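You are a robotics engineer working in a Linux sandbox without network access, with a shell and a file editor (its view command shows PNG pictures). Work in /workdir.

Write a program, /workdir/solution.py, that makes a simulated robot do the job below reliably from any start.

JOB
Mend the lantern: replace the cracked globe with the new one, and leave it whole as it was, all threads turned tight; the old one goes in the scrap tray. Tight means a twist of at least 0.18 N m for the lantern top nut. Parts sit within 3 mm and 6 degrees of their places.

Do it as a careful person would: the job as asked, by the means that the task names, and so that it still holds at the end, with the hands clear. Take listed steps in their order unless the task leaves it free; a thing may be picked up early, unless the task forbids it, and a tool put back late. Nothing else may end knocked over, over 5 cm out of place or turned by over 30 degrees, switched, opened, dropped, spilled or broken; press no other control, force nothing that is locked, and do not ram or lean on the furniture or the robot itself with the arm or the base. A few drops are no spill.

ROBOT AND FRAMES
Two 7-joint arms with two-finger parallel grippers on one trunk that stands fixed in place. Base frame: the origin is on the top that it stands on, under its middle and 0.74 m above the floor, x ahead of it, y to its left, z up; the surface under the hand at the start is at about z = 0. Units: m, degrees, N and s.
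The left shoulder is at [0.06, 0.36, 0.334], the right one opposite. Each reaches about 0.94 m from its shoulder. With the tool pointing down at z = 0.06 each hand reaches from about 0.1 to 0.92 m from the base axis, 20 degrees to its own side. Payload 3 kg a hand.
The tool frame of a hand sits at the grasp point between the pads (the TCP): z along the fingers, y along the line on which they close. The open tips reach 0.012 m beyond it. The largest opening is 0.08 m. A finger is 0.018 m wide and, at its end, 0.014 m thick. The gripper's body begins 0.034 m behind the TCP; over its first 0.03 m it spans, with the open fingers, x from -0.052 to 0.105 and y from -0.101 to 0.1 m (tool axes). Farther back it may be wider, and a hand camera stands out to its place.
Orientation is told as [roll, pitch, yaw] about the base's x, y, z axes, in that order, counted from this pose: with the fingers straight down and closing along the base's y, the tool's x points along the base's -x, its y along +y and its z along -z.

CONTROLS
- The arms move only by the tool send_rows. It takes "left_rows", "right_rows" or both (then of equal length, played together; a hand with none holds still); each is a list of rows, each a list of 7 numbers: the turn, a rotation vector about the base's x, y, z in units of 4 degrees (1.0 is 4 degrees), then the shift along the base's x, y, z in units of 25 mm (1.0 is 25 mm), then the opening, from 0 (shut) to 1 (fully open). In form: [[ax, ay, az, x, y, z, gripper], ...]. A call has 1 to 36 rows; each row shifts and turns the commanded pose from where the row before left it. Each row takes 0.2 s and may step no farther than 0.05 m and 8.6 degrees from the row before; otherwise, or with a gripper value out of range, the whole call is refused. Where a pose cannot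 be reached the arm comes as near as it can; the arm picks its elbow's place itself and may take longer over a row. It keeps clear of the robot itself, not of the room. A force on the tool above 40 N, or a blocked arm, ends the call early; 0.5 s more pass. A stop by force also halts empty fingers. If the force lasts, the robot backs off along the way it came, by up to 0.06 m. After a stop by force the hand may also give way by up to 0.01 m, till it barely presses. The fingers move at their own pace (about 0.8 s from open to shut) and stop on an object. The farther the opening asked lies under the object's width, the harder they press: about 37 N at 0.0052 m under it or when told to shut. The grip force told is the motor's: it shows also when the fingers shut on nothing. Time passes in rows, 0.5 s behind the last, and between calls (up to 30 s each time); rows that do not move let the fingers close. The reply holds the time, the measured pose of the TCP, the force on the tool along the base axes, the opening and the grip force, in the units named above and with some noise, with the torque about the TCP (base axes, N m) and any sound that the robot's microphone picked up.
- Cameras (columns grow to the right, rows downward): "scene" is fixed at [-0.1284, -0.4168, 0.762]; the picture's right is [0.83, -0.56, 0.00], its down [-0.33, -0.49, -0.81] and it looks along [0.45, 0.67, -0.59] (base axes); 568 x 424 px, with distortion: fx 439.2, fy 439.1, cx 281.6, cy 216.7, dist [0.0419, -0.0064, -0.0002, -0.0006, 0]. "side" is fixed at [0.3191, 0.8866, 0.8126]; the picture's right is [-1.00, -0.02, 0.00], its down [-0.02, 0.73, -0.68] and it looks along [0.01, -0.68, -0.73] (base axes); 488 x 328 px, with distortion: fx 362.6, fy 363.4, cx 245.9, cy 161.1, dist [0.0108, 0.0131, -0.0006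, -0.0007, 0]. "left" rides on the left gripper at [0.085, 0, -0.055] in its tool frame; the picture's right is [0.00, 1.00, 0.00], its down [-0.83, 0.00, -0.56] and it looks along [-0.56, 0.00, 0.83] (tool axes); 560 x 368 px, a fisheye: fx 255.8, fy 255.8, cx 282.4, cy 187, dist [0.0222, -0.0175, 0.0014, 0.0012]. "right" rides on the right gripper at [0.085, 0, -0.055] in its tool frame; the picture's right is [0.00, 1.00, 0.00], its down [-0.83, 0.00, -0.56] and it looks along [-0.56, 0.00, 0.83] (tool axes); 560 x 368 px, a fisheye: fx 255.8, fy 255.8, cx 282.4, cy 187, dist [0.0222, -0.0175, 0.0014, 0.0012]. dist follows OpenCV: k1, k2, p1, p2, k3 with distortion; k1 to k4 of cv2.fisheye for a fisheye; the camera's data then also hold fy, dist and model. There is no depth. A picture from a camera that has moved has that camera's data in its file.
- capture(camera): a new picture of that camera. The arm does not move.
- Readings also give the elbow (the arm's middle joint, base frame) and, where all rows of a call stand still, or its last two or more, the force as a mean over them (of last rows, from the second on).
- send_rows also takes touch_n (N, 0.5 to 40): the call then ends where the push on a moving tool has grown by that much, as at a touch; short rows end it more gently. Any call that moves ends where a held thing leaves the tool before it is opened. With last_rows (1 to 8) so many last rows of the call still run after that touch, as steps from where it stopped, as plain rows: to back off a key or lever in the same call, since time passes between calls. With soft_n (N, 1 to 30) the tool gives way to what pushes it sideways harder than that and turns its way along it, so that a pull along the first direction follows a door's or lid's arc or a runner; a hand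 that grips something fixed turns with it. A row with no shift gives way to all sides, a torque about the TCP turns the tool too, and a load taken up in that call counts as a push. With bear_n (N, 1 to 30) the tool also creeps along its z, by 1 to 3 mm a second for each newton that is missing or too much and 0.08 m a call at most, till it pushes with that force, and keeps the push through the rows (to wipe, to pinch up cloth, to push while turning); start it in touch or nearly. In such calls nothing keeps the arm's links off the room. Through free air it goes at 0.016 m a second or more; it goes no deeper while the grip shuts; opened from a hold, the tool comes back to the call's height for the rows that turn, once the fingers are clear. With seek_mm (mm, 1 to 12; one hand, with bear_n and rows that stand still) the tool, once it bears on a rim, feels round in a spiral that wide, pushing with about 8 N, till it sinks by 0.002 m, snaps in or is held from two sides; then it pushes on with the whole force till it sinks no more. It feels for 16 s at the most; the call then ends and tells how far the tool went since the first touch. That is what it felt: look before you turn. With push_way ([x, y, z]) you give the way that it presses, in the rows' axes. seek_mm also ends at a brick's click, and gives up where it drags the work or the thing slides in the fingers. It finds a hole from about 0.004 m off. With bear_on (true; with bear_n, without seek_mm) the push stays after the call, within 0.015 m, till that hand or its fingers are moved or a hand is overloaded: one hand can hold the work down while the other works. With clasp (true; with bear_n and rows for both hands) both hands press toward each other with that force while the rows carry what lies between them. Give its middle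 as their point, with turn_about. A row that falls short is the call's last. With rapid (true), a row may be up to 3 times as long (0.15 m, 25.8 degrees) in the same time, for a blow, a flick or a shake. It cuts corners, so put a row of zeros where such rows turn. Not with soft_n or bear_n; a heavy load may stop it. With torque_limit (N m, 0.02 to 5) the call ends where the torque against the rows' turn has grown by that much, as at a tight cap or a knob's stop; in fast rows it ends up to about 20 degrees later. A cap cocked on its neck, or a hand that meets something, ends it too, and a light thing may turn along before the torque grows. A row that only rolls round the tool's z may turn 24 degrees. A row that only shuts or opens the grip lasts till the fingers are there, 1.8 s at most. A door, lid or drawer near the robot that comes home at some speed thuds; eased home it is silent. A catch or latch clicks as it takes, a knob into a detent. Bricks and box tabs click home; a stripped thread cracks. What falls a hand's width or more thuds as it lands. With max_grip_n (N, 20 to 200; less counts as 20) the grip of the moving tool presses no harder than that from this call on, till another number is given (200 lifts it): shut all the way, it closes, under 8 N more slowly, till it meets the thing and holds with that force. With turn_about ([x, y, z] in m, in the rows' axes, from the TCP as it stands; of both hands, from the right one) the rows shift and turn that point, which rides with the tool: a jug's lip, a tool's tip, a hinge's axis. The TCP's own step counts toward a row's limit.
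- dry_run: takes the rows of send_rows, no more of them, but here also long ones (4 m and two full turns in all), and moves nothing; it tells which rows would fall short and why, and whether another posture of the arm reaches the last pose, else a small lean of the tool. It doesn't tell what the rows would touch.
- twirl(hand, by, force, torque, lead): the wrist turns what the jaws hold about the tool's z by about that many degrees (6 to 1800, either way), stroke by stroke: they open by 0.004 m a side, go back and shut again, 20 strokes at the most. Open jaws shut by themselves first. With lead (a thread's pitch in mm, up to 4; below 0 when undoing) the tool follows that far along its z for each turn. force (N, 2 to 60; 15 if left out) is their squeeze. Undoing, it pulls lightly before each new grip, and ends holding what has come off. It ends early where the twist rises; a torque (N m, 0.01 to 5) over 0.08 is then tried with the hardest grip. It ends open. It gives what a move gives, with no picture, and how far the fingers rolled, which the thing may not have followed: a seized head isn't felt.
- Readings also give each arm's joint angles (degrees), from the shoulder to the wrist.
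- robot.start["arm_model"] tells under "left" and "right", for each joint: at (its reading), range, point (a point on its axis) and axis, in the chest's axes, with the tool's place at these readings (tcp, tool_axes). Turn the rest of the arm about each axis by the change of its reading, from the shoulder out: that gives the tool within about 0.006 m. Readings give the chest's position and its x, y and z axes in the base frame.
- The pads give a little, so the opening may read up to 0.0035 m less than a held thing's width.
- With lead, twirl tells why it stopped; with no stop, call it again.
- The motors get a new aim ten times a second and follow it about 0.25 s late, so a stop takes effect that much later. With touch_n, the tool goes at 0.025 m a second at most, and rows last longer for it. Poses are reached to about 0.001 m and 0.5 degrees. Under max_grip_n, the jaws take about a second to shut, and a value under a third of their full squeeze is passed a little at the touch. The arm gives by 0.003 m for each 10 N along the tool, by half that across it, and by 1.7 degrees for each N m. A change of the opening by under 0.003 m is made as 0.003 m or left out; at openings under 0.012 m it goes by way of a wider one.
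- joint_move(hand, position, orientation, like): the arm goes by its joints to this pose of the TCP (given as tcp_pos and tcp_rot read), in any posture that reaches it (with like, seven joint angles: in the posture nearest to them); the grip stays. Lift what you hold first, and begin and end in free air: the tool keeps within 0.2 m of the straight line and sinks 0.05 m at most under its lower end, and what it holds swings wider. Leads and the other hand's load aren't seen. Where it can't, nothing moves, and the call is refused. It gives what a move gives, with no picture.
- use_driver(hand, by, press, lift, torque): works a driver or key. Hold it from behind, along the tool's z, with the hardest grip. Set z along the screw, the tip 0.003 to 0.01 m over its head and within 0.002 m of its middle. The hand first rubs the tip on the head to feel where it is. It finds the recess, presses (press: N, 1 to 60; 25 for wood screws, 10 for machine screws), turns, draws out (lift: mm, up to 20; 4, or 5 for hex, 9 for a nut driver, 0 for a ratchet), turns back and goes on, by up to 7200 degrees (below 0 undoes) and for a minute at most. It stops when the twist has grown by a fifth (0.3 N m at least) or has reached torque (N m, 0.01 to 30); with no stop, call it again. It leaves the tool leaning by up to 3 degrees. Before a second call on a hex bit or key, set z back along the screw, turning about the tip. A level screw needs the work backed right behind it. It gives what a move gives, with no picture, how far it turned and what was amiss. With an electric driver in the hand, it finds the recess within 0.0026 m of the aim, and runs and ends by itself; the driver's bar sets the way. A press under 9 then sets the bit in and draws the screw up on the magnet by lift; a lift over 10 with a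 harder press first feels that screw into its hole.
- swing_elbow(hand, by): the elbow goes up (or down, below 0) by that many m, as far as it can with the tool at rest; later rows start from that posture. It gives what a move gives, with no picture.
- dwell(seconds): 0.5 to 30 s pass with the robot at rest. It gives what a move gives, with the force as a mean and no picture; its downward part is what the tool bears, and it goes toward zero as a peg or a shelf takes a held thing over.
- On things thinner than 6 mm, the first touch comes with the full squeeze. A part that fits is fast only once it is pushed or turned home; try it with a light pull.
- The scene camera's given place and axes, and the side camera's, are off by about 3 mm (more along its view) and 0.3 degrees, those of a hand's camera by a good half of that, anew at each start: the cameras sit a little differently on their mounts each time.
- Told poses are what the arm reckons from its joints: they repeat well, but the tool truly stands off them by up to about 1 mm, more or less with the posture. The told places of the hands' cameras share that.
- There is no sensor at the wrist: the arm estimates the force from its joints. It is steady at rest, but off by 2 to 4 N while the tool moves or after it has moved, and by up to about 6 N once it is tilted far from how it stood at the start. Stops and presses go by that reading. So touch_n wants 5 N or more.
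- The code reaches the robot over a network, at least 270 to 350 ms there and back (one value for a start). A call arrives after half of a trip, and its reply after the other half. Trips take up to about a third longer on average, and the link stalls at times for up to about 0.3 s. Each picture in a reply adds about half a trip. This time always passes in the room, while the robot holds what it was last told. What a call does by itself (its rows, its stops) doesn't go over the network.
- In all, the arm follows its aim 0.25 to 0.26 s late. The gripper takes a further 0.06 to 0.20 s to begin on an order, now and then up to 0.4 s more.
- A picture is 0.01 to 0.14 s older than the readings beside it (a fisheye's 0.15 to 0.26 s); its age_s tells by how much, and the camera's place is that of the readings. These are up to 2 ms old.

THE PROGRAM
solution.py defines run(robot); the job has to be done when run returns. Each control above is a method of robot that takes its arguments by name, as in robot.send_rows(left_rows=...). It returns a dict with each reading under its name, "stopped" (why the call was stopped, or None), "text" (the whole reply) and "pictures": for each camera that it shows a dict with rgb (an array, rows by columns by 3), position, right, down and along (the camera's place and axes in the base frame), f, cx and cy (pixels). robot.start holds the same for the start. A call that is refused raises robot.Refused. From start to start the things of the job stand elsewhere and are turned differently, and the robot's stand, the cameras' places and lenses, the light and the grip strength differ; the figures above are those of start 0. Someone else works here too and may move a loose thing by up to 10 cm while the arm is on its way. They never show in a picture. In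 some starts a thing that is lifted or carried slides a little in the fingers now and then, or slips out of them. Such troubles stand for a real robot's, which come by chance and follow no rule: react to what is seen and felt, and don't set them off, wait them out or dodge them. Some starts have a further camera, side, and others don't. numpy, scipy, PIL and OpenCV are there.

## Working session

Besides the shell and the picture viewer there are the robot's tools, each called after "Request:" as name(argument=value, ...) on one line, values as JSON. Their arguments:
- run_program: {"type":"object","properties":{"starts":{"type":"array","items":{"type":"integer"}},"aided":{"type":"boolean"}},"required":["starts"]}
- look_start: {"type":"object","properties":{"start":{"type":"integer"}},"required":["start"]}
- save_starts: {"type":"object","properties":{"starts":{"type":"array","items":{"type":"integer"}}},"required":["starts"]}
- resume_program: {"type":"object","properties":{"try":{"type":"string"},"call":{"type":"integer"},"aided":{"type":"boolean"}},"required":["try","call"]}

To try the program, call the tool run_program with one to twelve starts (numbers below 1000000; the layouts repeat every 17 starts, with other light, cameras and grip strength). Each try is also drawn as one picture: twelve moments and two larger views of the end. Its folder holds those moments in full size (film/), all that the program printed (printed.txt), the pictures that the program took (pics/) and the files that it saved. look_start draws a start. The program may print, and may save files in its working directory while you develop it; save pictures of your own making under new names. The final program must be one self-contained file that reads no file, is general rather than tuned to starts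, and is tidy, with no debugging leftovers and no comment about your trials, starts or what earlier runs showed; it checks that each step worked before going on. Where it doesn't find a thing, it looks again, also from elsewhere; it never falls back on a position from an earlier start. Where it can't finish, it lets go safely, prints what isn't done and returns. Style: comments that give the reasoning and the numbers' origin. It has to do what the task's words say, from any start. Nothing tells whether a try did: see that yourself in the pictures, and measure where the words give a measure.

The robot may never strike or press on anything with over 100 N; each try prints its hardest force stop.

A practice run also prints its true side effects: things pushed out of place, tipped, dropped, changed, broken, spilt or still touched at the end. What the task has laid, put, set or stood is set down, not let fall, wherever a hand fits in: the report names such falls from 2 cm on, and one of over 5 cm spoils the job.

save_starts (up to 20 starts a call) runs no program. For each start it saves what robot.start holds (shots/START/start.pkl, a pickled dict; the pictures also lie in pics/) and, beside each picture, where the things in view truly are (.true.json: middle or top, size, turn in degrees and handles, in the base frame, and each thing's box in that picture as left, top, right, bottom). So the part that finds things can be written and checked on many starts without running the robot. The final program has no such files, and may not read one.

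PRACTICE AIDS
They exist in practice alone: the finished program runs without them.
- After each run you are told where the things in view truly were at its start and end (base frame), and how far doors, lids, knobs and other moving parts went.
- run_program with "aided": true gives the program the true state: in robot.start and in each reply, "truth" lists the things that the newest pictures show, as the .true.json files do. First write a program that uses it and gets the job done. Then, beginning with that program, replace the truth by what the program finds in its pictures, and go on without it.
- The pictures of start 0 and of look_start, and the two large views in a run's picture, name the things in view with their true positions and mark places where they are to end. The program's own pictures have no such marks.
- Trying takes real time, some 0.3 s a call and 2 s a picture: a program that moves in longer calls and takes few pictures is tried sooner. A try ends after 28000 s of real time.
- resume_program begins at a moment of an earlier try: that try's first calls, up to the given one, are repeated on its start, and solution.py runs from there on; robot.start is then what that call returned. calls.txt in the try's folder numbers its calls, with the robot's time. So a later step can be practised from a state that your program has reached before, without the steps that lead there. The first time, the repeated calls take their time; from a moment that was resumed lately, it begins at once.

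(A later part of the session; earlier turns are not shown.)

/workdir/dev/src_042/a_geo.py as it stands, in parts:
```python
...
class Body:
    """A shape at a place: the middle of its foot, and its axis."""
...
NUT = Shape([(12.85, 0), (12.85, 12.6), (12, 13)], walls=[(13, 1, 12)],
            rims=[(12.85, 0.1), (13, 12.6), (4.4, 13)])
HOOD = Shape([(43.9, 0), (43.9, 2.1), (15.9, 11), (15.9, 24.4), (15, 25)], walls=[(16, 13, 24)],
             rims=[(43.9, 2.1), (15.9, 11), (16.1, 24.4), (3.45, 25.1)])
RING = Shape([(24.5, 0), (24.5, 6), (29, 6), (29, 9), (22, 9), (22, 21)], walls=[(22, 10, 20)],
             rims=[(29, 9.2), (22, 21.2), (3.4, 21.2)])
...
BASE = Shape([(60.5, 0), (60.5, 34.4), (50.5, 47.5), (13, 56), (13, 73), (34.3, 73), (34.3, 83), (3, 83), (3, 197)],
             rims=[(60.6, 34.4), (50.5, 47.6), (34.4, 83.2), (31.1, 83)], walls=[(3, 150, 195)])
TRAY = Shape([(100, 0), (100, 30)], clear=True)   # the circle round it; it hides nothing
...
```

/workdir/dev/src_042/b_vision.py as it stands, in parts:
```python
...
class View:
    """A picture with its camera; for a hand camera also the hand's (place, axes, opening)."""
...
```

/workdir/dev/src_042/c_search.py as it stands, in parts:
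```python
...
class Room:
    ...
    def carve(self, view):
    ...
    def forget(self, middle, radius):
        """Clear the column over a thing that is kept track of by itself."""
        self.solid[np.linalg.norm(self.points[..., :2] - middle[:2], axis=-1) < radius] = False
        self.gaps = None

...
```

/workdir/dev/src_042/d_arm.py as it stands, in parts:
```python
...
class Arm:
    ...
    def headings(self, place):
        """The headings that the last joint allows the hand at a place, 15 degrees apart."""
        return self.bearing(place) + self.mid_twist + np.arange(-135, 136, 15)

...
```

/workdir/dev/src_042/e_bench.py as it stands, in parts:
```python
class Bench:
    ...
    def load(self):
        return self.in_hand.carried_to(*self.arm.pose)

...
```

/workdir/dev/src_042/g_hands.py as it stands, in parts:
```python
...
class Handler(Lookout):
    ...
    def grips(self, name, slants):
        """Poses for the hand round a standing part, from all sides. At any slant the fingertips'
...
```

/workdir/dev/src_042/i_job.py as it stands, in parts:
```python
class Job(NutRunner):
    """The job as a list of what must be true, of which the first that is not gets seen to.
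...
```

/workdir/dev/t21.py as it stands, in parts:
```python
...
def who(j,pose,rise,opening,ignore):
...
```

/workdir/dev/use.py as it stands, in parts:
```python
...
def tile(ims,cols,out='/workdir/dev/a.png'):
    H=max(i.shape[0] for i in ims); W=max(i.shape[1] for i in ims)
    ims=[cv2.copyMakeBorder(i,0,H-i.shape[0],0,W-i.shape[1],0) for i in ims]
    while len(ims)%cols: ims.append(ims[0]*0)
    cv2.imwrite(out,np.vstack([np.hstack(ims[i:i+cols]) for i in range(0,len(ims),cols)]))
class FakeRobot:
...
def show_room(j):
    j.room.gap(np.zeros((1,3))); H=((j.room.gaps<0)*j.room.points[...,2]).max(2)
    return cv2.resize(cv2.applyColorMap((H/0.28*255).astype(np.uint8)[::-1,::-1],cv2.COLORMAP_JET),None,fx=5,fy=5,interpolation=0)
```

Request:
run_program(starts=[1001,1012,1013,1014,1015,1016,1017,1018,1019,1020,1021,1022])

```text
start 1001: the program ran to its end; ended at 1281 s after 808 calls; force stops 0; side effects: none; picture: runs/042_start1001/film.png
truly, at the start (base frame, m): gas lantern base middle [0.268, 0.079, 0.099], turned -134.0 degrees; new globe middle [0.382, 0.15, 0.035], turned -93.0 degrees; vent ring middle [0.268, 0.079, 0.152], turned -134.0 degrees; lantern hood middle [0.268, 0.079, 0.174], turned -134.0 degrees; lantern top nut middle [0.268, 0.079, 0.193], turned -134.0 degrees; cracked globe middle [0.268, 0.079, 0.112], turned -134.0 degrees; scrap tray top [0.316, -0.192, 0.004], turned -92.0 degrees; leaflet middle [0.651, 0.211, 0.133], turned -98.0 degrees
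truly, at the end (base frame, m): gas lantern base middle [0.279, 0.097, 0.099], turned -134.0 degrees; new globe middle [0.279, 0.098, 0.112], turned -115.0 degrees; vent ring middle [0.278, 0.098, 0.151], turned 15.0 degrees; lantern hood middle [0.278, 0.098, 0.174], turned -131.0 degrees; lantern top nut middle [0.279, 0.097, 0.193], turned 103.0 degrees; cracked globe middle [0.318, -0.193, 0.039], turned 134.0 degrees; scrap tray top [0.316, -0.192, 0.004], turned -92.0 degrees; scrap tray middle [0.316, -0.192, 0.015], turned -92.0 degrees; leaflet middle [0.651, 0.211, 0.133], turned -98.0 degrees
Trying again: the nut slipped out of the fingers.
Trying again: the old globe slipped out of the fingers.
The nut is tight: it stood a twist of 0.40 and then of 0.29 N m.
Done: the lantern is whole with the new globe, and the old globe is in the tray.

start 1012: the program ran to its end; ended at 1216 s after 766 calls; force stops 1, the hardest at 48 N; side effects: none; picture: runs/042_start1012/film.png
truly, at the start (base frame, m): gas lantern base middle [0.273, 0.08, 0.099], turned -138.0 degrees; new globe middle [0.383, 0.065, 0.035], turned -108.0 degrees; lantern hood middle [0.273, 0.08, 0.174], turned -138.0 degrees; lantern top nut middle [0.273, 0.08, 0.193], turned -138.0 degrees; cracked globe middle [0.273, 0.08, 0.112], turned -138.0 degrees; scrap tray top [0.255, -0.147, 0.004], turned 62.0 degrees; leaflet middle [0.62, 0.203, 0.133], turned -104.0 degrees
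truly, at the end (base frame, m): gas lantern base middle [0.285, 0.09, 0.099], turned -135.0 degrees; new globe middle [0.286, 0.089, 0.112], turned -152.0 degrees; lantern hood middle [0.286, 0.089, 0.174], turned -136.0 degrees; lantern top nut middle [0.285, 0.09, 0.193], turned -149.0 degrees; cracked globe middle [0.256, -0.149, 0.039], turned -159.0 degrees; scrap tray top [0.255, -0.147, 0.004], turned 62.0 degrees; scrap tray middle [0.255, -0.147, 0.015], turned 62.0 degrees; leaflet middle [0.62, 0.203, 0.133], turned -104.0 degrees
Trying again: the hand was stopped: the force on the tool passed its limit at 48 N (the readings are from after the stop).
The nut is tight: it stood a twist of 0.30 and then of 0.33 N m.
Done: the lantern is whole with the new globe, and the old globe is in the tray.

start 1013: the program ran to its end; ended at 1240 s after 798 calls; force stops 0; side effects: none; picture: runs/042_start1013/film.png
truly, at the start (base frame, m): gas lantern base middle [0.31, 0.141, 0.099], turned -71.0 degrees; new globe middle [0.245, 0.342, 0.035], turned -81.0 degrees; vent ring middle [0.31, 0.141, 0.152], turned -71.0 degrees; lantern hood middle [0.31, 0.141, 0.174], turned -71.0 degrees; lantern top nut middle [0.31, 0.141, 0.193], turned -71.0 degrees; cracked globe middle [0.31, 0.141, 0.112], turned -71.0 degrees; scrap tray top [0.27, -0.06, 0.004], turned -90.0 degrees; leaflet middle [0.611, 0.326, 0.133], turned -90.0 degrees
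truly, at the end (base frame, m): gas lantern base middle [0.315, 0.141, 0.099], turned -72.0 degrees; new globe middle [0.315, 0.141, 0.112], turned 130.0 degrees; vent ring middle [0.316, 0.142, 0.151], turned -72.0 degrees; lantern hood middle [0.316, 0.141, 0.174], turned 160.0 degrees; lantern top nut middle [0.315, 0.141, 0.193], turned -83.0 degrees; cracked globe middle [0.272, -0.063, 0.039], turned -139.0 degrees; scrap tray top [0.27, -0.06, 0.004], turned -90.0 degrees; scrap tray middle [0.27, -0.06, 0.015], turned -90.0 degrees; leaflet middle [0.611, 0.326, 0.133], turned -90.0 degrees
The nut is tight: it stood a twist of 0.32 and then of 0.32 N m.
Done: the lantern is whole with the new globe, and the old globe is in the tray.

start 1014: the program ran to its end; ended at 1229 s after 819 calls; force stops 0; side effects: none; picture: runs/042_start1014/film.png
truly, at the start (base frame, m): gas lantern base middle [0.376, 0.183, 0.099], turned -49.0 degrees; new globe middle [0.415, 0.283, 0.035], turned -75.0 degrees; lantern hood middle [0.376, 0.183, 0.174], turned -49.0 degrees; lantern top nut middle [0.376, 0.183, 0.193], turned -49.0 degrees; cracked globe middle [0.376, 0.183, 0.112], turned -49.0 degrees; scrap tray top [0.32, -0.06, 0.004], turned -90.0 degrees; leaflet middle [0.623, 0.269, 0.133], turned -85.0 degrees; scrap tray middle [0.32, -0.06, 0.015], turned -90.0 degrees; potted parsley middle [0.68, -0.377, 0.121], turned -69.0 degrees
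truly, at the end (base frame, m): gas lantern base middle [0.383, 0.193, 0.099], turned -45.0 degrees; new globe middle [0.383, 0.193, 0.112], turned -6.0 degrees; lantern hood middle [0.382, 0.194, 0.174], turned -27.0 degrees; lantern top nut middle [0.383, 0.193, 0.193], turned -77.0 degrees; cracked globe middle [0.31, -0.089, 0.039], turned -124.0 degrees; scrap tray top [0.32, -0.06, 0.004], turned -90.0 degrees; leaflet middle [0.623, 0.269, 0.133], turned -85.0 degrees; scrap tray middle [0.32, -0.06, 0.015], turned -90.0 degrees
The nut is tight: it stood a twist of 0.30 and then of 0.32 N m.
Trying again: the old globe is not where it was.
Done: the lantern is whole with the new globe, and the old globe is in the tray.

start 1015: the program ran to its end; ended at 1474 s after 991 calls; force stops 0; side effects: none; picture: runs/042_start1015/film.png
truly, at the start (base frame, m): gas lantern base middle [0.194, 0.135, 0.099], turned -149.0 degrees; new globe middle [0.486, 0.175, 0.028], turned -11.0 degrees; vent ring middle [0.194, 0.135, 0.152], turned -150.0 degrees; lantern hood middle [0.194, 0.135, 0.175], turned -149.0 degrees; lantern top nut middle [0.194, 0.135, 0.193], turned -149.0 degrees; cracked globe middle [0.194, 0.135, 0.112], turned -150.0 degrees; scrap tray top [0.27, -0.16, 0.004], turned -90.0 degrees; leaflet middle [0.605, 0.242, 0.133], turned -81.0 degrees
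truly, at the end (base frame, m): gas lantern base middle [0.196, 0.14, 0.099], turned -150.0 degrees; new globe middle [0.196, 0.14, 0.112], turned -143.0 degrees; vent ring middle [0.196, 0.141, 0.151], turned -145.0 degrees; lantern hood middle [0.196, 0.14, 0.174], turned -109.0 degrees; lantern top nut middle [0.196, 0.14, 0.193], turned -150.0 degrees; cracked globe middle [0.272, -0.162, 0.039], turned -148.0 degrees; scrap tray top [0.27, -0.16, 0.004], turned -90.0 degrees; scrap tray middle [0.27, -0.16, 0.015], turned -90.0 degrees
Trying again: the new globe slipped out of the fingers.
Trying again: the ring is not where it was.
The nut is tight: it stood a twist of 0.38 and then of 0.46 N m.
Done: the lantern is whole with the new globe, and the old globe is in the tray.

start 1016: the program ran to its end; ended at 1325 s after 888 calls; force stops 0; side effects: none; picture: runs/042_start1016/film.png
truly, at the start (base frame, m): gas lantern base middle [0.202, 0.092, 0.099], turned -93.0 degrees; new globe middle [0.295, 0.15, 0.035], turned -65.0 degrees; vent ring middle [0.202, 0.092, 0.152], turned -93.0 degrees; lantern hood middle [0.202, 0.092, 0.174], turned -93.0 degrees; lantern top nut middle [0.202, 0.092, 0.193], turned -93.0 degrees; cracked globe middle [0.202, 0.092, 0.112], turned -93.0 degrees; scrap tray top [0.352, -0.135, 0.004], turned 110.0 degrees; leaflet middle [0.561, 0.239, 0.133], turned -70.0 degrees; scrap tray middle [0.352, -0.135, 0.015], turned 110.0 degrees
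truly, at the end (base frame, m): gas lantern base middle [0.208, 0.106, 0.099], turned -81.0 degrees; new globe middle [0.208, 0.106, 0.112], turned -77.0 degrees; lantern hood middle [0.209, 0.107, 0.174], turned -35.0 degrees; lantern top nut middle [0.208, 0.106, 0.193], turned 134.0 degrees; cracked globe middle [0.353, -0.132, 0.039], turned -127.0 degrees; scrap tray top [0.352, -0.135, 0.004], turned 110.0 degrees; scrap tray middle [0.352, -0.135, 0.015], turned 110.0 degrees; leaflet middle [0.561, 0.239, 0.133], turned -70.0 degrees
Trying again: the nut slipped out of the fingers.
Trying again: the nut slipped out of the fingers.
The nut is tight: it stood a twist of 0.26 and then of 0.44 N m.
Done: the lantern is whole with the new globe, and the old globe is in the tray.

start 1017: the program ran to its end; ended at 1054 s after 646 calls; force stops 0; side effects: none; picture: runs/042_start1017/film.png
truly, at the start (base frame, m): gas lantern base middle [0.236, 0.13, 0.099], turned -114.0 degrees; new globe middle [0.267, 0.216, 0.035], turned -122.0 degrees; vent ring middle [0.236, 0.13, 0.152], turned -114.0 degrees; lantern hood middle [0.236, 0.13, 0.174], turned -114.0 degrees; lantern top nut middle [0.236, 0.13, 0.193], turned -114.0 degrees; cracked globe middle [0.236, 0.13, 0.112], turned -114.0 degrees; scrap tray top [0.22, -0.21, 0.004], turned -90.0 degrees; leaflet middle [0.516, 0.277, 0.133], turned -98.0 degrees
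truly, at the end (base frame, m): gas lantern base middle [0.236, 0.132, 0.099], turned -112.0 degrees; new globe middle [0.235, 0.132, 0.112], turned -122.0 degrees; vent ring middle [0.629, 0.037, 0.011], turned -149.0 degrees; lantern hood middle [0.436, -0.108, 0.013], turned -156.0 degrees; lantern top nut middle [0.335, -0.028, 0.007], turned -112.0 degrees; cracked globe middle [0.223, -0.21, 0.039], turned -94.0 degrees; scrap tray top [0.22, -0.21, 0.004], turned -90.0 degrees; leaflet middle [0.881, 0.0, 0.133], turned 90.0 degrees; leaflet middle [0.516, 0.277, 0.133], turned -98.0 degrees
Trying again: the ring is not where it was.
Trying again: the right hand finds no clear way to [0.63 0.04 0.03].
Trying again: the left hand finds no clear way to [0.63 0.04 0.03].
Trying again: the right hand finds no clear way to [0.63 0.04 0.03].
Trying again: the left hand finds no clear way to [0.63 0.04 0.03].
Trying again: the right hand finds no clear way to [0.63 0.04 0.03].
Trying again: the left hand finds no clear way to [0.63 0.04 0.03].
Not done, as neither arm finds a way: the ring is not on the lantern; the hood is not on the lantern; the nut is not on the lantern; the nut is not tight.

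start 1018: the program ran to its end; ended at 1114 s after 726 calls; force stops 0; side effects: none; picture: runs/042_start1018/film.png
truly, at the start (base frame, m): gas lantern base middle [0.268, 0.079, 0.099], turned -134.0 degrees; new globe middle [0.382, 0.15, 0.035], turned -93.0 degrees; lantern hood middle [0.268, 0.079, 0.174], turned -134.0 degrees; lantern top nut middle [0.268, 0.079, 0.193], turned -134.0 degrees; cracked globe middle [0.268, 0.079, 0.112], turned -134.0 degrees; scrap tray top [0.316, -0.192, 0.004], turned -92.0 degrees; leaflet middle [0.651, 0.21, 0.133], turned -98.0 degrees
truly, at the end (base frame, m): gas lantern base middle [0.271, 0.079, 0.099], turned -136.0 degrees; new globe middle [0.271, 0.079, 0.112], turned -119.0 degrees; lantern hood middle [0.271, 0.079, 0.174], turned -135.0 degrees; lantern top nut middle [0.271, 0.079, 0.193], turned -119.0 degrees; cracked globe middle [0.313, -0.195, 0.039], turned -165.0 degrees; scrap tray top [0.316, -0.192, 0.004], turned -92.0 degrees; scrap tray middle [0.316, -0.192, 0.015], turned -92.0 degrees; leaflet middle [0.651, 0.21, 0.133], turned -98.0 degrees
The nut is tight: it stood a twist of 0.30 and then of 0.24 N m.
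Done: the lantern is whole with the new globe, and the old globe is in the tray.

start 1019: the program ran to its end; ended at 1071 s after 698 calls; force stops 0; side effects: none; picture: runs/042_start1019/film.png
truly, at the start (base frame, m): gas lantern base middle [0.319, 0.116, 0.099], turned -140.0 degrees; new globe middle [0.41, 0.209, 0.035], turned -98.0 degrees; vent ring middle [0.319, 0.116, 0.152], turned -140.0 degrees; lantern hood middle [0.319, 0.116, 0.174], turned -140.0 degrees; lantern top nut middle [0.319, 0.116, 0.193], turned -140.0 degrees; cracked globe middle [0.319, 0.116, 0.112], turned -140.0 degrees; scrap tray top [0.32, -0.21, 0.004], turned -90.0 degrees; leaflet middle [0.666, 0.193, 0.133], turned -92.0 degrees; scrap tray middle [0.32, -0.21, 0.015], turned -90.0 degrees
truly, at the end (base frame, m): gas lantern base middle [0.32, 0.121, 0.099], turned -139.0 degrees; new globe middle [0.32, 0.121, 0.112], turned -121.0 degrees; vent ring middle [0.32, 0.121, 0.151], turned -106.0 degrees; lantern hood middle [0.32, 0.121, 0.174], turned -124.0 degrees; lantern top nut middle [0.32, 0.121, 0.193], turned 151.0 degrees; cracked globe middle [0.319, -0.214, 0.039], turned -166.0 degrees; scrap tray top [0.32, -0.21, 0.004], turned -90.0 degrees; leaflet middle [0.666, 0.193, 0.133], turned -92.0 degrees; scrap tray middle [0.32, -0.21, 0.015], turned -90.0 degrees
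The nut is tight: it stood a twist of 0.29 and then of 0.30 N m.
Done: the lantern is whole with the new globe, and the old globe is in the tray.

start 1020: the program ran to its end; ended at 1164 s after 793 calls; force stops 0; side effects: none; picture: runs/042_start1020/film.png
truly, at the start (base frame, m): gas lantern base middle [0.329, 0.187, 0.099], turned -11.0 degrees; new globe middle [0.209, 0.178, 0.035], turned -62.0 degrees; lantern hood middle [0.329, 0.187, 0.174], turned -11.0 degrees; lantern top nut middle [0.329, 0.187, 0.193], turned -11.0 degrees; cracked globe middle [0.329, 0.187, 0.112], turned -11.0 degrees; scrap tray top [0.27, -0.06, 0.004], turned -90.0 degrees; leaflet middle [0.566, 0.426, 0.133], turned -78.0 degrees
truly, at the end (base frame, m): gas lantern base middle [0.328, 0.193, 0.099], turned -11.0 degrees; new globe middle [0.328, 0.194, 0.112], turned 176.0 degrees; lantern hood middle [0.328, 0.194, 0.174], turned -11.0 degrees; lantern top nut middle [0.328, 0.193, 0.193], turned 13.0 degrees; cracked globe middle [0.268, -0.063, 0.039], turned -149.0 degrees; scrap tray top [0.27, -0.06, 0.004], turned -90.0 degrees; scrap tray middle [0.27, -0.06, 0.015], turned -90.0 degrees; leaflet middle [0.566, 0.426, 0.133], turned -78.0 degrees
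Trying again: the ring is not where it was.
The nut is tight: it stood a twist of 0.30 and then of 0.38 N m.
Done: the lantern is whole with the new globe, and the old globe is in the tray.

start 1021: the program ran to its end; ended at 1112 s after 705 calls; force stops 0; side effects: none; picture: runs/042_start1021/film.png
truly, at the start (base frame, m): gas lantern base middle [0.278, 0.079, 0.099], turned -42.0 degrees; new globe middle [0.123, 0.197, 0.035], turned -84.0 degrees; lantern hood middle [0.278, 0.079, 0.174], turned -42.0 degrees; lantern top nut middle [0.278, 0.079, 0.193], turned -42.0 degrees; cracked globe middle [0.278, 0.079, 0.112], turned -42.0 degrees; scrap tray top [0.27, -0.16, 0.004], turned -90.0 degrees; leaflet middle [0.607, 0.33, 0.133], turned -87.0 degrees
truly, at the end (base frame, m): gas lantern base middle [0.28, 0.079, 0.099], turned -42.0 degrees; new globe middle [0.28, 0.079, 0.112], turned -106.0 degrees; lantern hood middle [0.281, 0.079, 0.174], turned -35.0 degrees; lantern top nut middle [0.28, 0.079, 0.193], turned -49.0 degrees; cracked globe middle [0.271, -0.161, 0.039], turned -46.0 degrees; scrap tray top [0.27, -0.16, 0.004], turned -90.0 degrees; scrap tray middle [0.27, -0.16, 0.015], turned -90.0 degrees
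The nut is tight: it stood a twist of 0.30 and then of 0.26 N m.
Done: the lantern is whole with the new globe, and the old globe is in the tray.

start 1022: the program ran to its end; ended at 1306 s after 814 calls; force stops 0; side effects: none; picture: runs/042_start1022/film.png
truly, at the start (base frame, m): gas lantern base middle [0.207, 0.118, 0.099], turned -153.0 degrees; new globe middle [0.336, 0.104, 0.035], turned -125.0 degrees; lantern hood middle [0.207, 0.118, 0.174], turned -153.0 degrees; lantern top nut middle [0.207, 0.118, 0.193], turned -153.0 degrees; cracked globe middle [0.207, 0.118, 0.112], turned -153.0 degrees; scrap tray top [0.336, -0.091, 0.004], turned -63.0 degrees; leaflet middle [0.596, 0.244, 0.133], turned -94.0 degrees
truly, at the end (base frame, m): gas lantern base middle [0.208, 0.13, 0.099], turned -149.0 degrees; new globe middle [0.208, 0.13, 0.112], turned -165.0 degrees; lantern hood middle [0.208, 0.13, 0.174], turned -135.0 degrees; lantern top nut middle [0.208, 0.13, 0.193], turned -139.0 degrees; cracked globe middle [0.335, -0.093, 0.039], turned 175.0 degrees; scrap tray top [0.336, -0.091, 0.004], turned -63.0 degrees; scrap tray middle [0.336, -0.091, 0.015], turned -63.0 degrees
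The nut is tight: it stood a twist of 0.34 and then of 0.41 N m.
Done: the lantern is whole with the new globe, and the old globe is in the tray.
```

```bash
cd /workdir; ls runs/042_start1017/pics | tail -30; grep -c . runs/042_start1017/calls.txt; tail -150 runs/042_start1017/calls.txt | awk '{printf "%s:%s ",$1,$4}'
```

```text
607_right.json
607_right.png
614_right.json
614_right.png
618_right.json
618_right.png
634_left.json
634_left.png
639_left.json
639_left.png
643_left.json
643_left.png
647_left.json
647_left.png
659_right.json
659_right.png
663_right.json
663_right.png
670_right.json
670_right.png
674_right.json
674_right.png
691_left.json
691_left.png
695_left.json
695_left.png
699_left.json
699_left.png
703_left.json
703_left.png
646
497:dry_run 498:send_rows 499:swing_elbow 500:dry_run 501:send_rows 502:capture 503:dry_run 504:swing_elbow 505:dry_run 506:send_rows 507:swing_elbow 508:dry_run 509:send_rows 510:capture 511:dry_run 512:dry_run 513:send_rows 514:dry_run 515:send_rows 516:capture 517:dry_run 518:send_rows 519:dry_run 520:send_rows 521:dry_run 522:send_rows 523:capture 524:dry_run 525:dry_run 526:send_rows 527:capture 528:dry_run 529:dry_run 530:send_rows 531:capture 532:dry_run 533:dry_run 534:send_rows 535:capture 536:dry_run 537:send_rows 538:dry_run 539:send_rows 540:joint_move 541:joint_move 542:dry_run 543:dry_run 544:send_rows 545:dry_run 546:send_rows 547:capture 548:dry_run 549:swing_elbow 550:dry_run 551:send_rows 552:capture 553:dry_run 554:dry_run 555:send_rows 556:swing_elbow 557:dry_run 558:send_rows 559:capture 560:dry_run 561:dry_run 562:send_rows 563:capture 564:dry_run 565:send_rows 566:dry_run 567:send_rows 568:dry_run 569:send_rows 570:joint_move 571:joint_move 572:dry_run 573:dry_run 574:send_rows 575:dry_run 576:send_rows 577:dry_run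 578:send_rows 579:capture 580:dry_run 581:dry_run 582:send_rows 583:capture 584:dry_run 585:dry_run 586:send_rows 587:capture 588:dry_run 589:dry_run 590:send_rows 591:capture 592:dry_run 593:send_rows 594:dry_run 595:send_rows 596:joint_move 597:joint_move 598:dry_run 599:dry_run 600:send_rows 601:dry_run 602:send_rows 603:capture 604:dry_run 605:dry_run 606:send_rows 607:capture 608:dry_run 609:dry_run 610:send_rows 611:swing_elbow 612:dry_run 613:send_rows 614:capture 615:dry_run 616:dry_run 617:send_rows 618:capture 619:dry_run 620:send_rows 621:dry_run 622:send_rows 623:dry_run 624:send_rows 625:joint_move 626:joint_move 627:dry_run 628:dry_run 629:send_rows 630:dry_run 631:send_rows 632:dry_run 633:send_rows 634:capture 635:dry_run 636:dry_run 637:send_rows 638:capture 639:dry_run 640:dry_run 641:send_rows 642:capture 643:dry_run 644:dry_run 645:send_rows 646:capture 
```

View /workdir/runs/042_start1017/film.png

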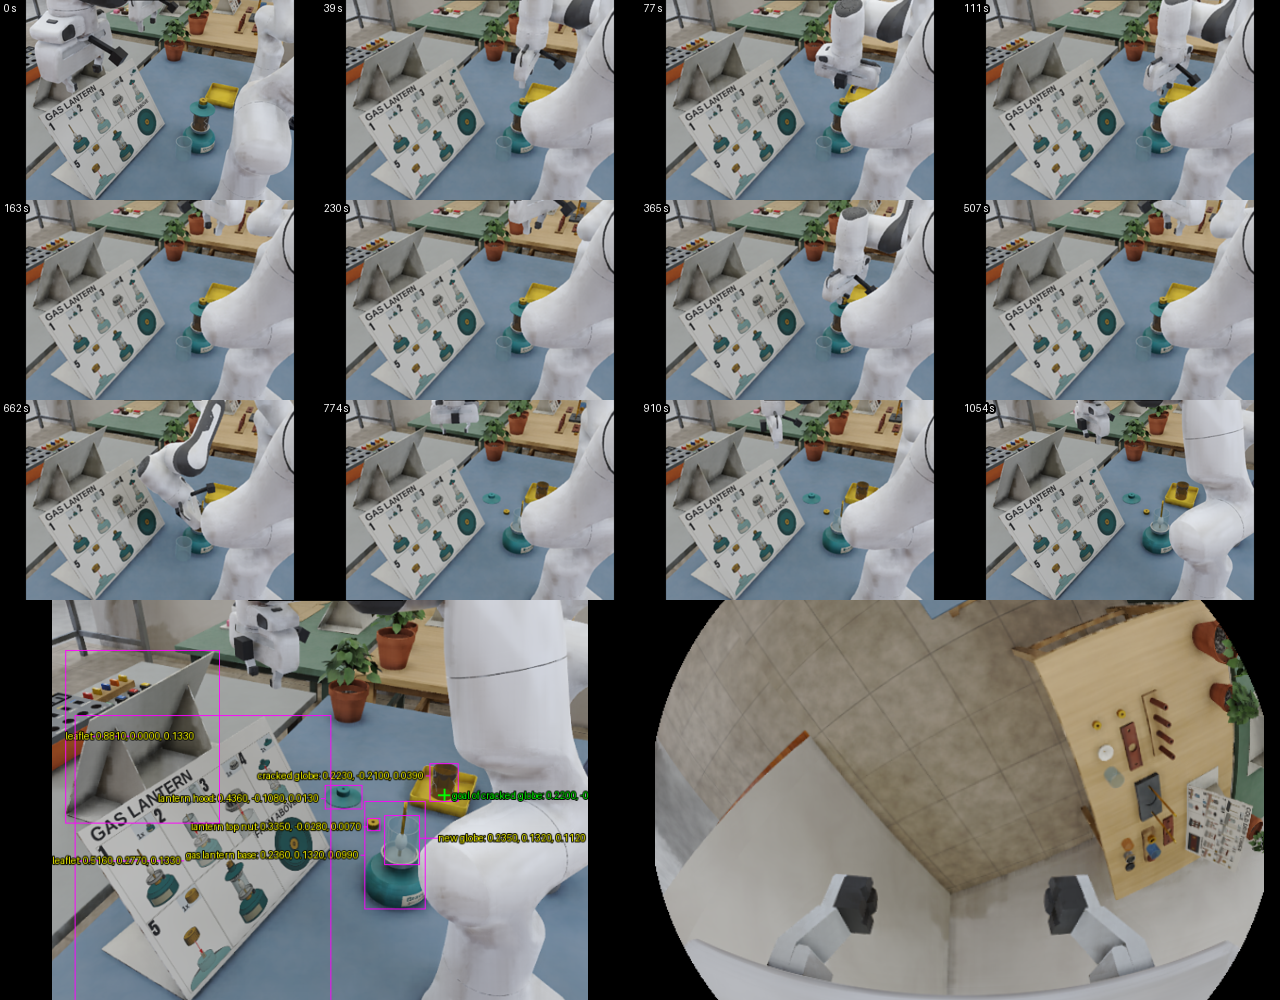

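```bash
cd /workdir && python3 - <<'E'
import cv2,numpy as np,json
ims=[cv2.imread(f'runs/042_start1017/pics/{k}_right.png') for k in (659,663,670,674)]
cv2.imwrite('dev/a.png',np.vstack([np.hstack(ims[:2]),np.hstack(ims[2:])]))
print(json.load(open('runs/042_start1017/pics/659_right.json')))
E
ls runs/042_start1017/pics | head -12
```

```text
{'position': [0.5339, 0.1732, 0.3598], 'right': [0.8223, 0.569, 0.0022], 'down': [0.4687, -0.6796, 0.5644], 'along': [0.3227, -0.4631, -0.8255], 'f': 255.8, 'cx': 282.4, 'cy': 187.0, 'fy': 255.8, 'dist': [0.0222, -0.0175, 0.0014, 0.0012], 'model': 'fisheye', 'age_s': 0.247}
000_left.json
000_left.png
000_right.json
000_right.png
000_scene.json
000_scene.png
000_side.json
000_side.png
005_left.json
005_left.png
014_right.json
014_right.png
```

View /workdir/dev/a.png

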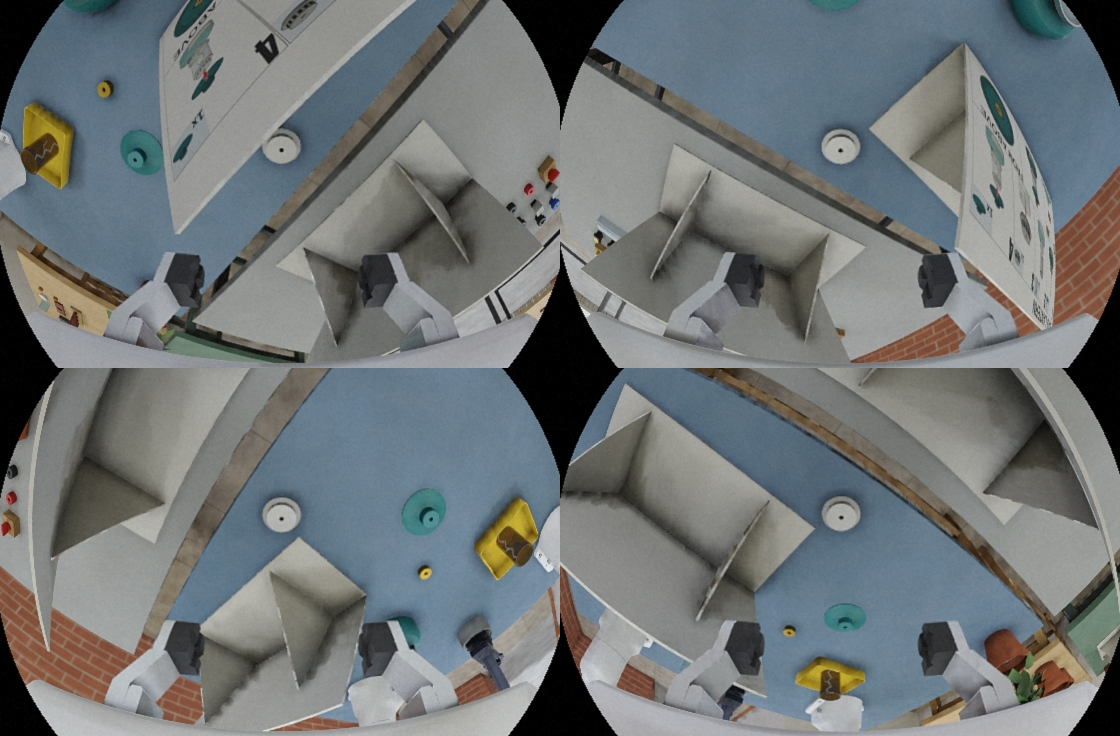

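```bash
cd /workdir && cat > dev/t59.py <<'E'
exec(open('/workdir/dev/t21.py').read().split("if __name__")[0])
import json,sys
CAM=np.array([[0,1,0],[-0.83,0,-0.56],[-0.56,0,0.83]]).T   # camera axes in the tool's frame
def picviews(run,upto=10**9):
    for f in sorted(glob.glob(f'/workdir/runs/{run}/pics/*.json')):
        if 'true' in f or int(os.path.basename(f)[:3])>upto: continue
        p=json.load(open(f)); p['rgb']=cv2.imread(f[:-4]+'png')[:,:,::-1]; hand=None
        if p.get('model')=='fisheye':
            if os.path.basename(f).startswith('000'): continue
            A=Rotation.from_matrix(np.column_stack([p[k] for k in('right','down','along')])@CAM.T).as_matrix()
            hand=(np.array(p['position'])-A@[0.085,0,-0.055],A,0.07)
        yield View(p,None,hand)
def job1017():
    j=Job(FakeRobot(pickle.load(open('/workdir/shots/%d/start.pkl'%(1017%17),'rb'))))
    for v in picviews('042_start1017'): j.room.carve(v)
    j.things={'base':Body(BASE,[0.236,0.132,0]),'tray':Body(TRAY,[0.22,-0.21,0]),'ring':Body(RING,[0.629,0.037,0]),'hood':Body(HOOD,[0.436,-0.108,0]),'nut':Body(NUT,[0.335,-0.028,0])}
    for n in('base','tray','ring'): j.room.forget(j.things[n].foot,j.things[n].shape.radius+0.02)
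    j.arm,j.other=j.other,j.arm
    j.other.readings['left_joint angles']=[-115,20,-11,29,5,130,-2]
    return j
if __name__=='__main__':
    j=job1017()
    for sl in (0,-25,15,30,45):
        print('slant',sl)
        for h,p in zip(j.arm.headings(j.things['ring'].foot),j.grips('ring',[sl])): print('  %4d'%h,who(j,p,0.05,0.07,['ring']))
    im=show_room(j); H=im.shape
    c=((np.array([0.629,0.037])-j.room.corner[:2])/j.room.CELL+0.5)*5; cv2.circle(im,(int(H[1]-c[1]),int(H[0]-c[0])),11,(255,255,255),2)
    tile([im],1)
E
python3 dev/t59.py
```

```text
slant 0
   -55 q28 room -56 @link
   -40 q43 room -56 @link
   -25 q48 room -56 @link
   -10 q48 room -56 @link
     4 q48 room -56 @link
    19 q48 room -56 @link
    34 q48 room -56 @link
    49 q48 room -56 @link
    64 q48 room -56 @link
    79 q48 room -56 @link
    94 q48 room -56 @link
   109 q48 room -56 @link
   124 q48 room -56 @link
   139 q48 room -56 @link
   154 q48 room -56 @link
   169 q48 room -56 @link
   184 q48 room -56 @link
   199 q44 room -56 @link
   214 q29 room -56 @link
slant -25
   -55 q4 room -61 @link
   -40 q16 room -59 @[0, 0, -255, 59]
   -25 q28 room -56 @[0, 0, -255, 59]
   -10 q43 room -46 @[0, 0, -255, 59]
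     4 q40 room -28 @[0, 0, -210, 59]
    19 q35 room -23 @[0, 65, -150, 43]
    34 q33 room -20 @[0, 65, -150, 43]
    49 q35 room -11 @link
    64 q40 room -23 @link
    79 q49 room -23 @link
    94 q50 room -24 @link
   109 q48 room -28 @[0, -78, -88, 39]
   124 q46 room -26 @[0, -78, -88, 39]
   139 q43 room -30 @[90, 0, -60, 30]
   154 q40 room -36 @[90, 0, -60, 30]
   169 q36 room -37 @[0, 0, -255, 59]
   184 q33 room -36 @[90, 0, -60, 30]
   199 q30 room -36 @[90, 0, -60, 30]
   214 q28 room -38 @link
slant 15
   -55 q43 room -41 @link
   -40 q46 room -41 @link
   -25 q44 room -41 @link
   -10 q43 room -42 @link
     4 q41 room -45 @link
    19 q40 room -51 @link
    34 q40 room -57 @link
    49 q40 room -68 @link
    64 q41 room -81 @link
    79 q43 room -84 @link
    94 q44 room -76 @link
   109 q46 room -68 @link
   124 q48 room -60 @link
   139 q49 room -49 @link
   154 q50 room -37 @link
   169 q51 room -28 @[0, 0, -255, 59]
   184 q51 room -21 @link
   199 q49 room -20 @link
   214 q29 room -23 @link
slant 30
   -55 q45 room -32 @[0, 78, -88, 39]
   -40 q41 room -39 @[0, 0, -255, 59]
   -25 q37 room -50 @[0, 0, -255, 59]
   -10 q32 room -56 @[0, 0, -255, 59]
     4 q25 room -49 @[0, 0, -255, 59]
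    19 q-1 room -42 @[0, 0, -255, 59]
    34 q-1 room -51 @link
    49 q-1 room -64 @link
    64 q25 room -71 @link
    79 q32 room -84 @link
    94 q37 room -85 @link
   109 q41 room -81 @link
   124 q45 room -65 @link
   139 q47 room -59 @[0, 0, -255, 59]
   154 q49 room -58 @[0, 0, -210, 59]
   169 q46 room -47 @[0, 0, -210, 59]
   184 q35 room -27 @[0, 0, -210, 59]
   199 q28 room -15 @[0, -78, -88, 39]
   214 q25 room -12 @[0, -80, -56, 27]
slant 45
   -55 q40 room -49 @[0, 65, -150, 43]; table 10 @[-40, 0, -50, 24]
   -40 q34 room -65 @[0, 0, -255, 59]; table 10 @[-40, 0, -50, 24]
   -25 q23 room -65 @[0, 0, -210, 59]; table 10 @[-40, 0, -50, 24]
   -10 q-1 room -65 @[0, 0, -210, 59]; table 10 @[-40, 0, -50, 24]
     4 q-1 room -65 @[0, 0, -210, 59]; table 10 @[-40, 0, -50, 24]
    19 q-1 room -65 @[0, 0, -210, 59]; table 10 @[-40, 0, -50, 24]
    34 q-1 room -65 @[0, 0, -210, 59]; table 10 @[-40, 0, -50, 24]
    49 q-1 room -64 @link; table 10 @[-40, 0, -50, 24]
    64 q-1 room -86 @link; table 10 @[-40, 0, -50, 24]
    79 q-1 room -86 @link; table 10 @[-40, 0, -50, 24]
    94 q23 room -86 @link; table 10 @[-40, 0, -50, 24]
   109 q34 room -80 @link; table 10 @[-40, 0, -50, 24]
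   124 q40 room -83 @link; table 10 @[-40, 0, -50, 24]
   139 q44 room -64 @link; table 10 @[-40, 0, -50, 24]
   154 q45 room -64 @[0, 0, -210, 59]; table 10 @[-40, 0, -50, 24]
   169 q40 room -51 @[0, 0, -210, 59]; table 10 @[-40, 0, -50, 24]
   184 q19 room -30 @[0, -78, -88, 39]; table 10 @[-40, 0, -50, 24]
   199 q8 room -18 @[0, -78, -88, 39]; table 10 @[-40, 0, -50, 24]; hood 2 @link
   214 q3 room -12 @[0, -80, -56, 27]; table 10 @[-40, 0, -50, 24]; hood 8 @link
```

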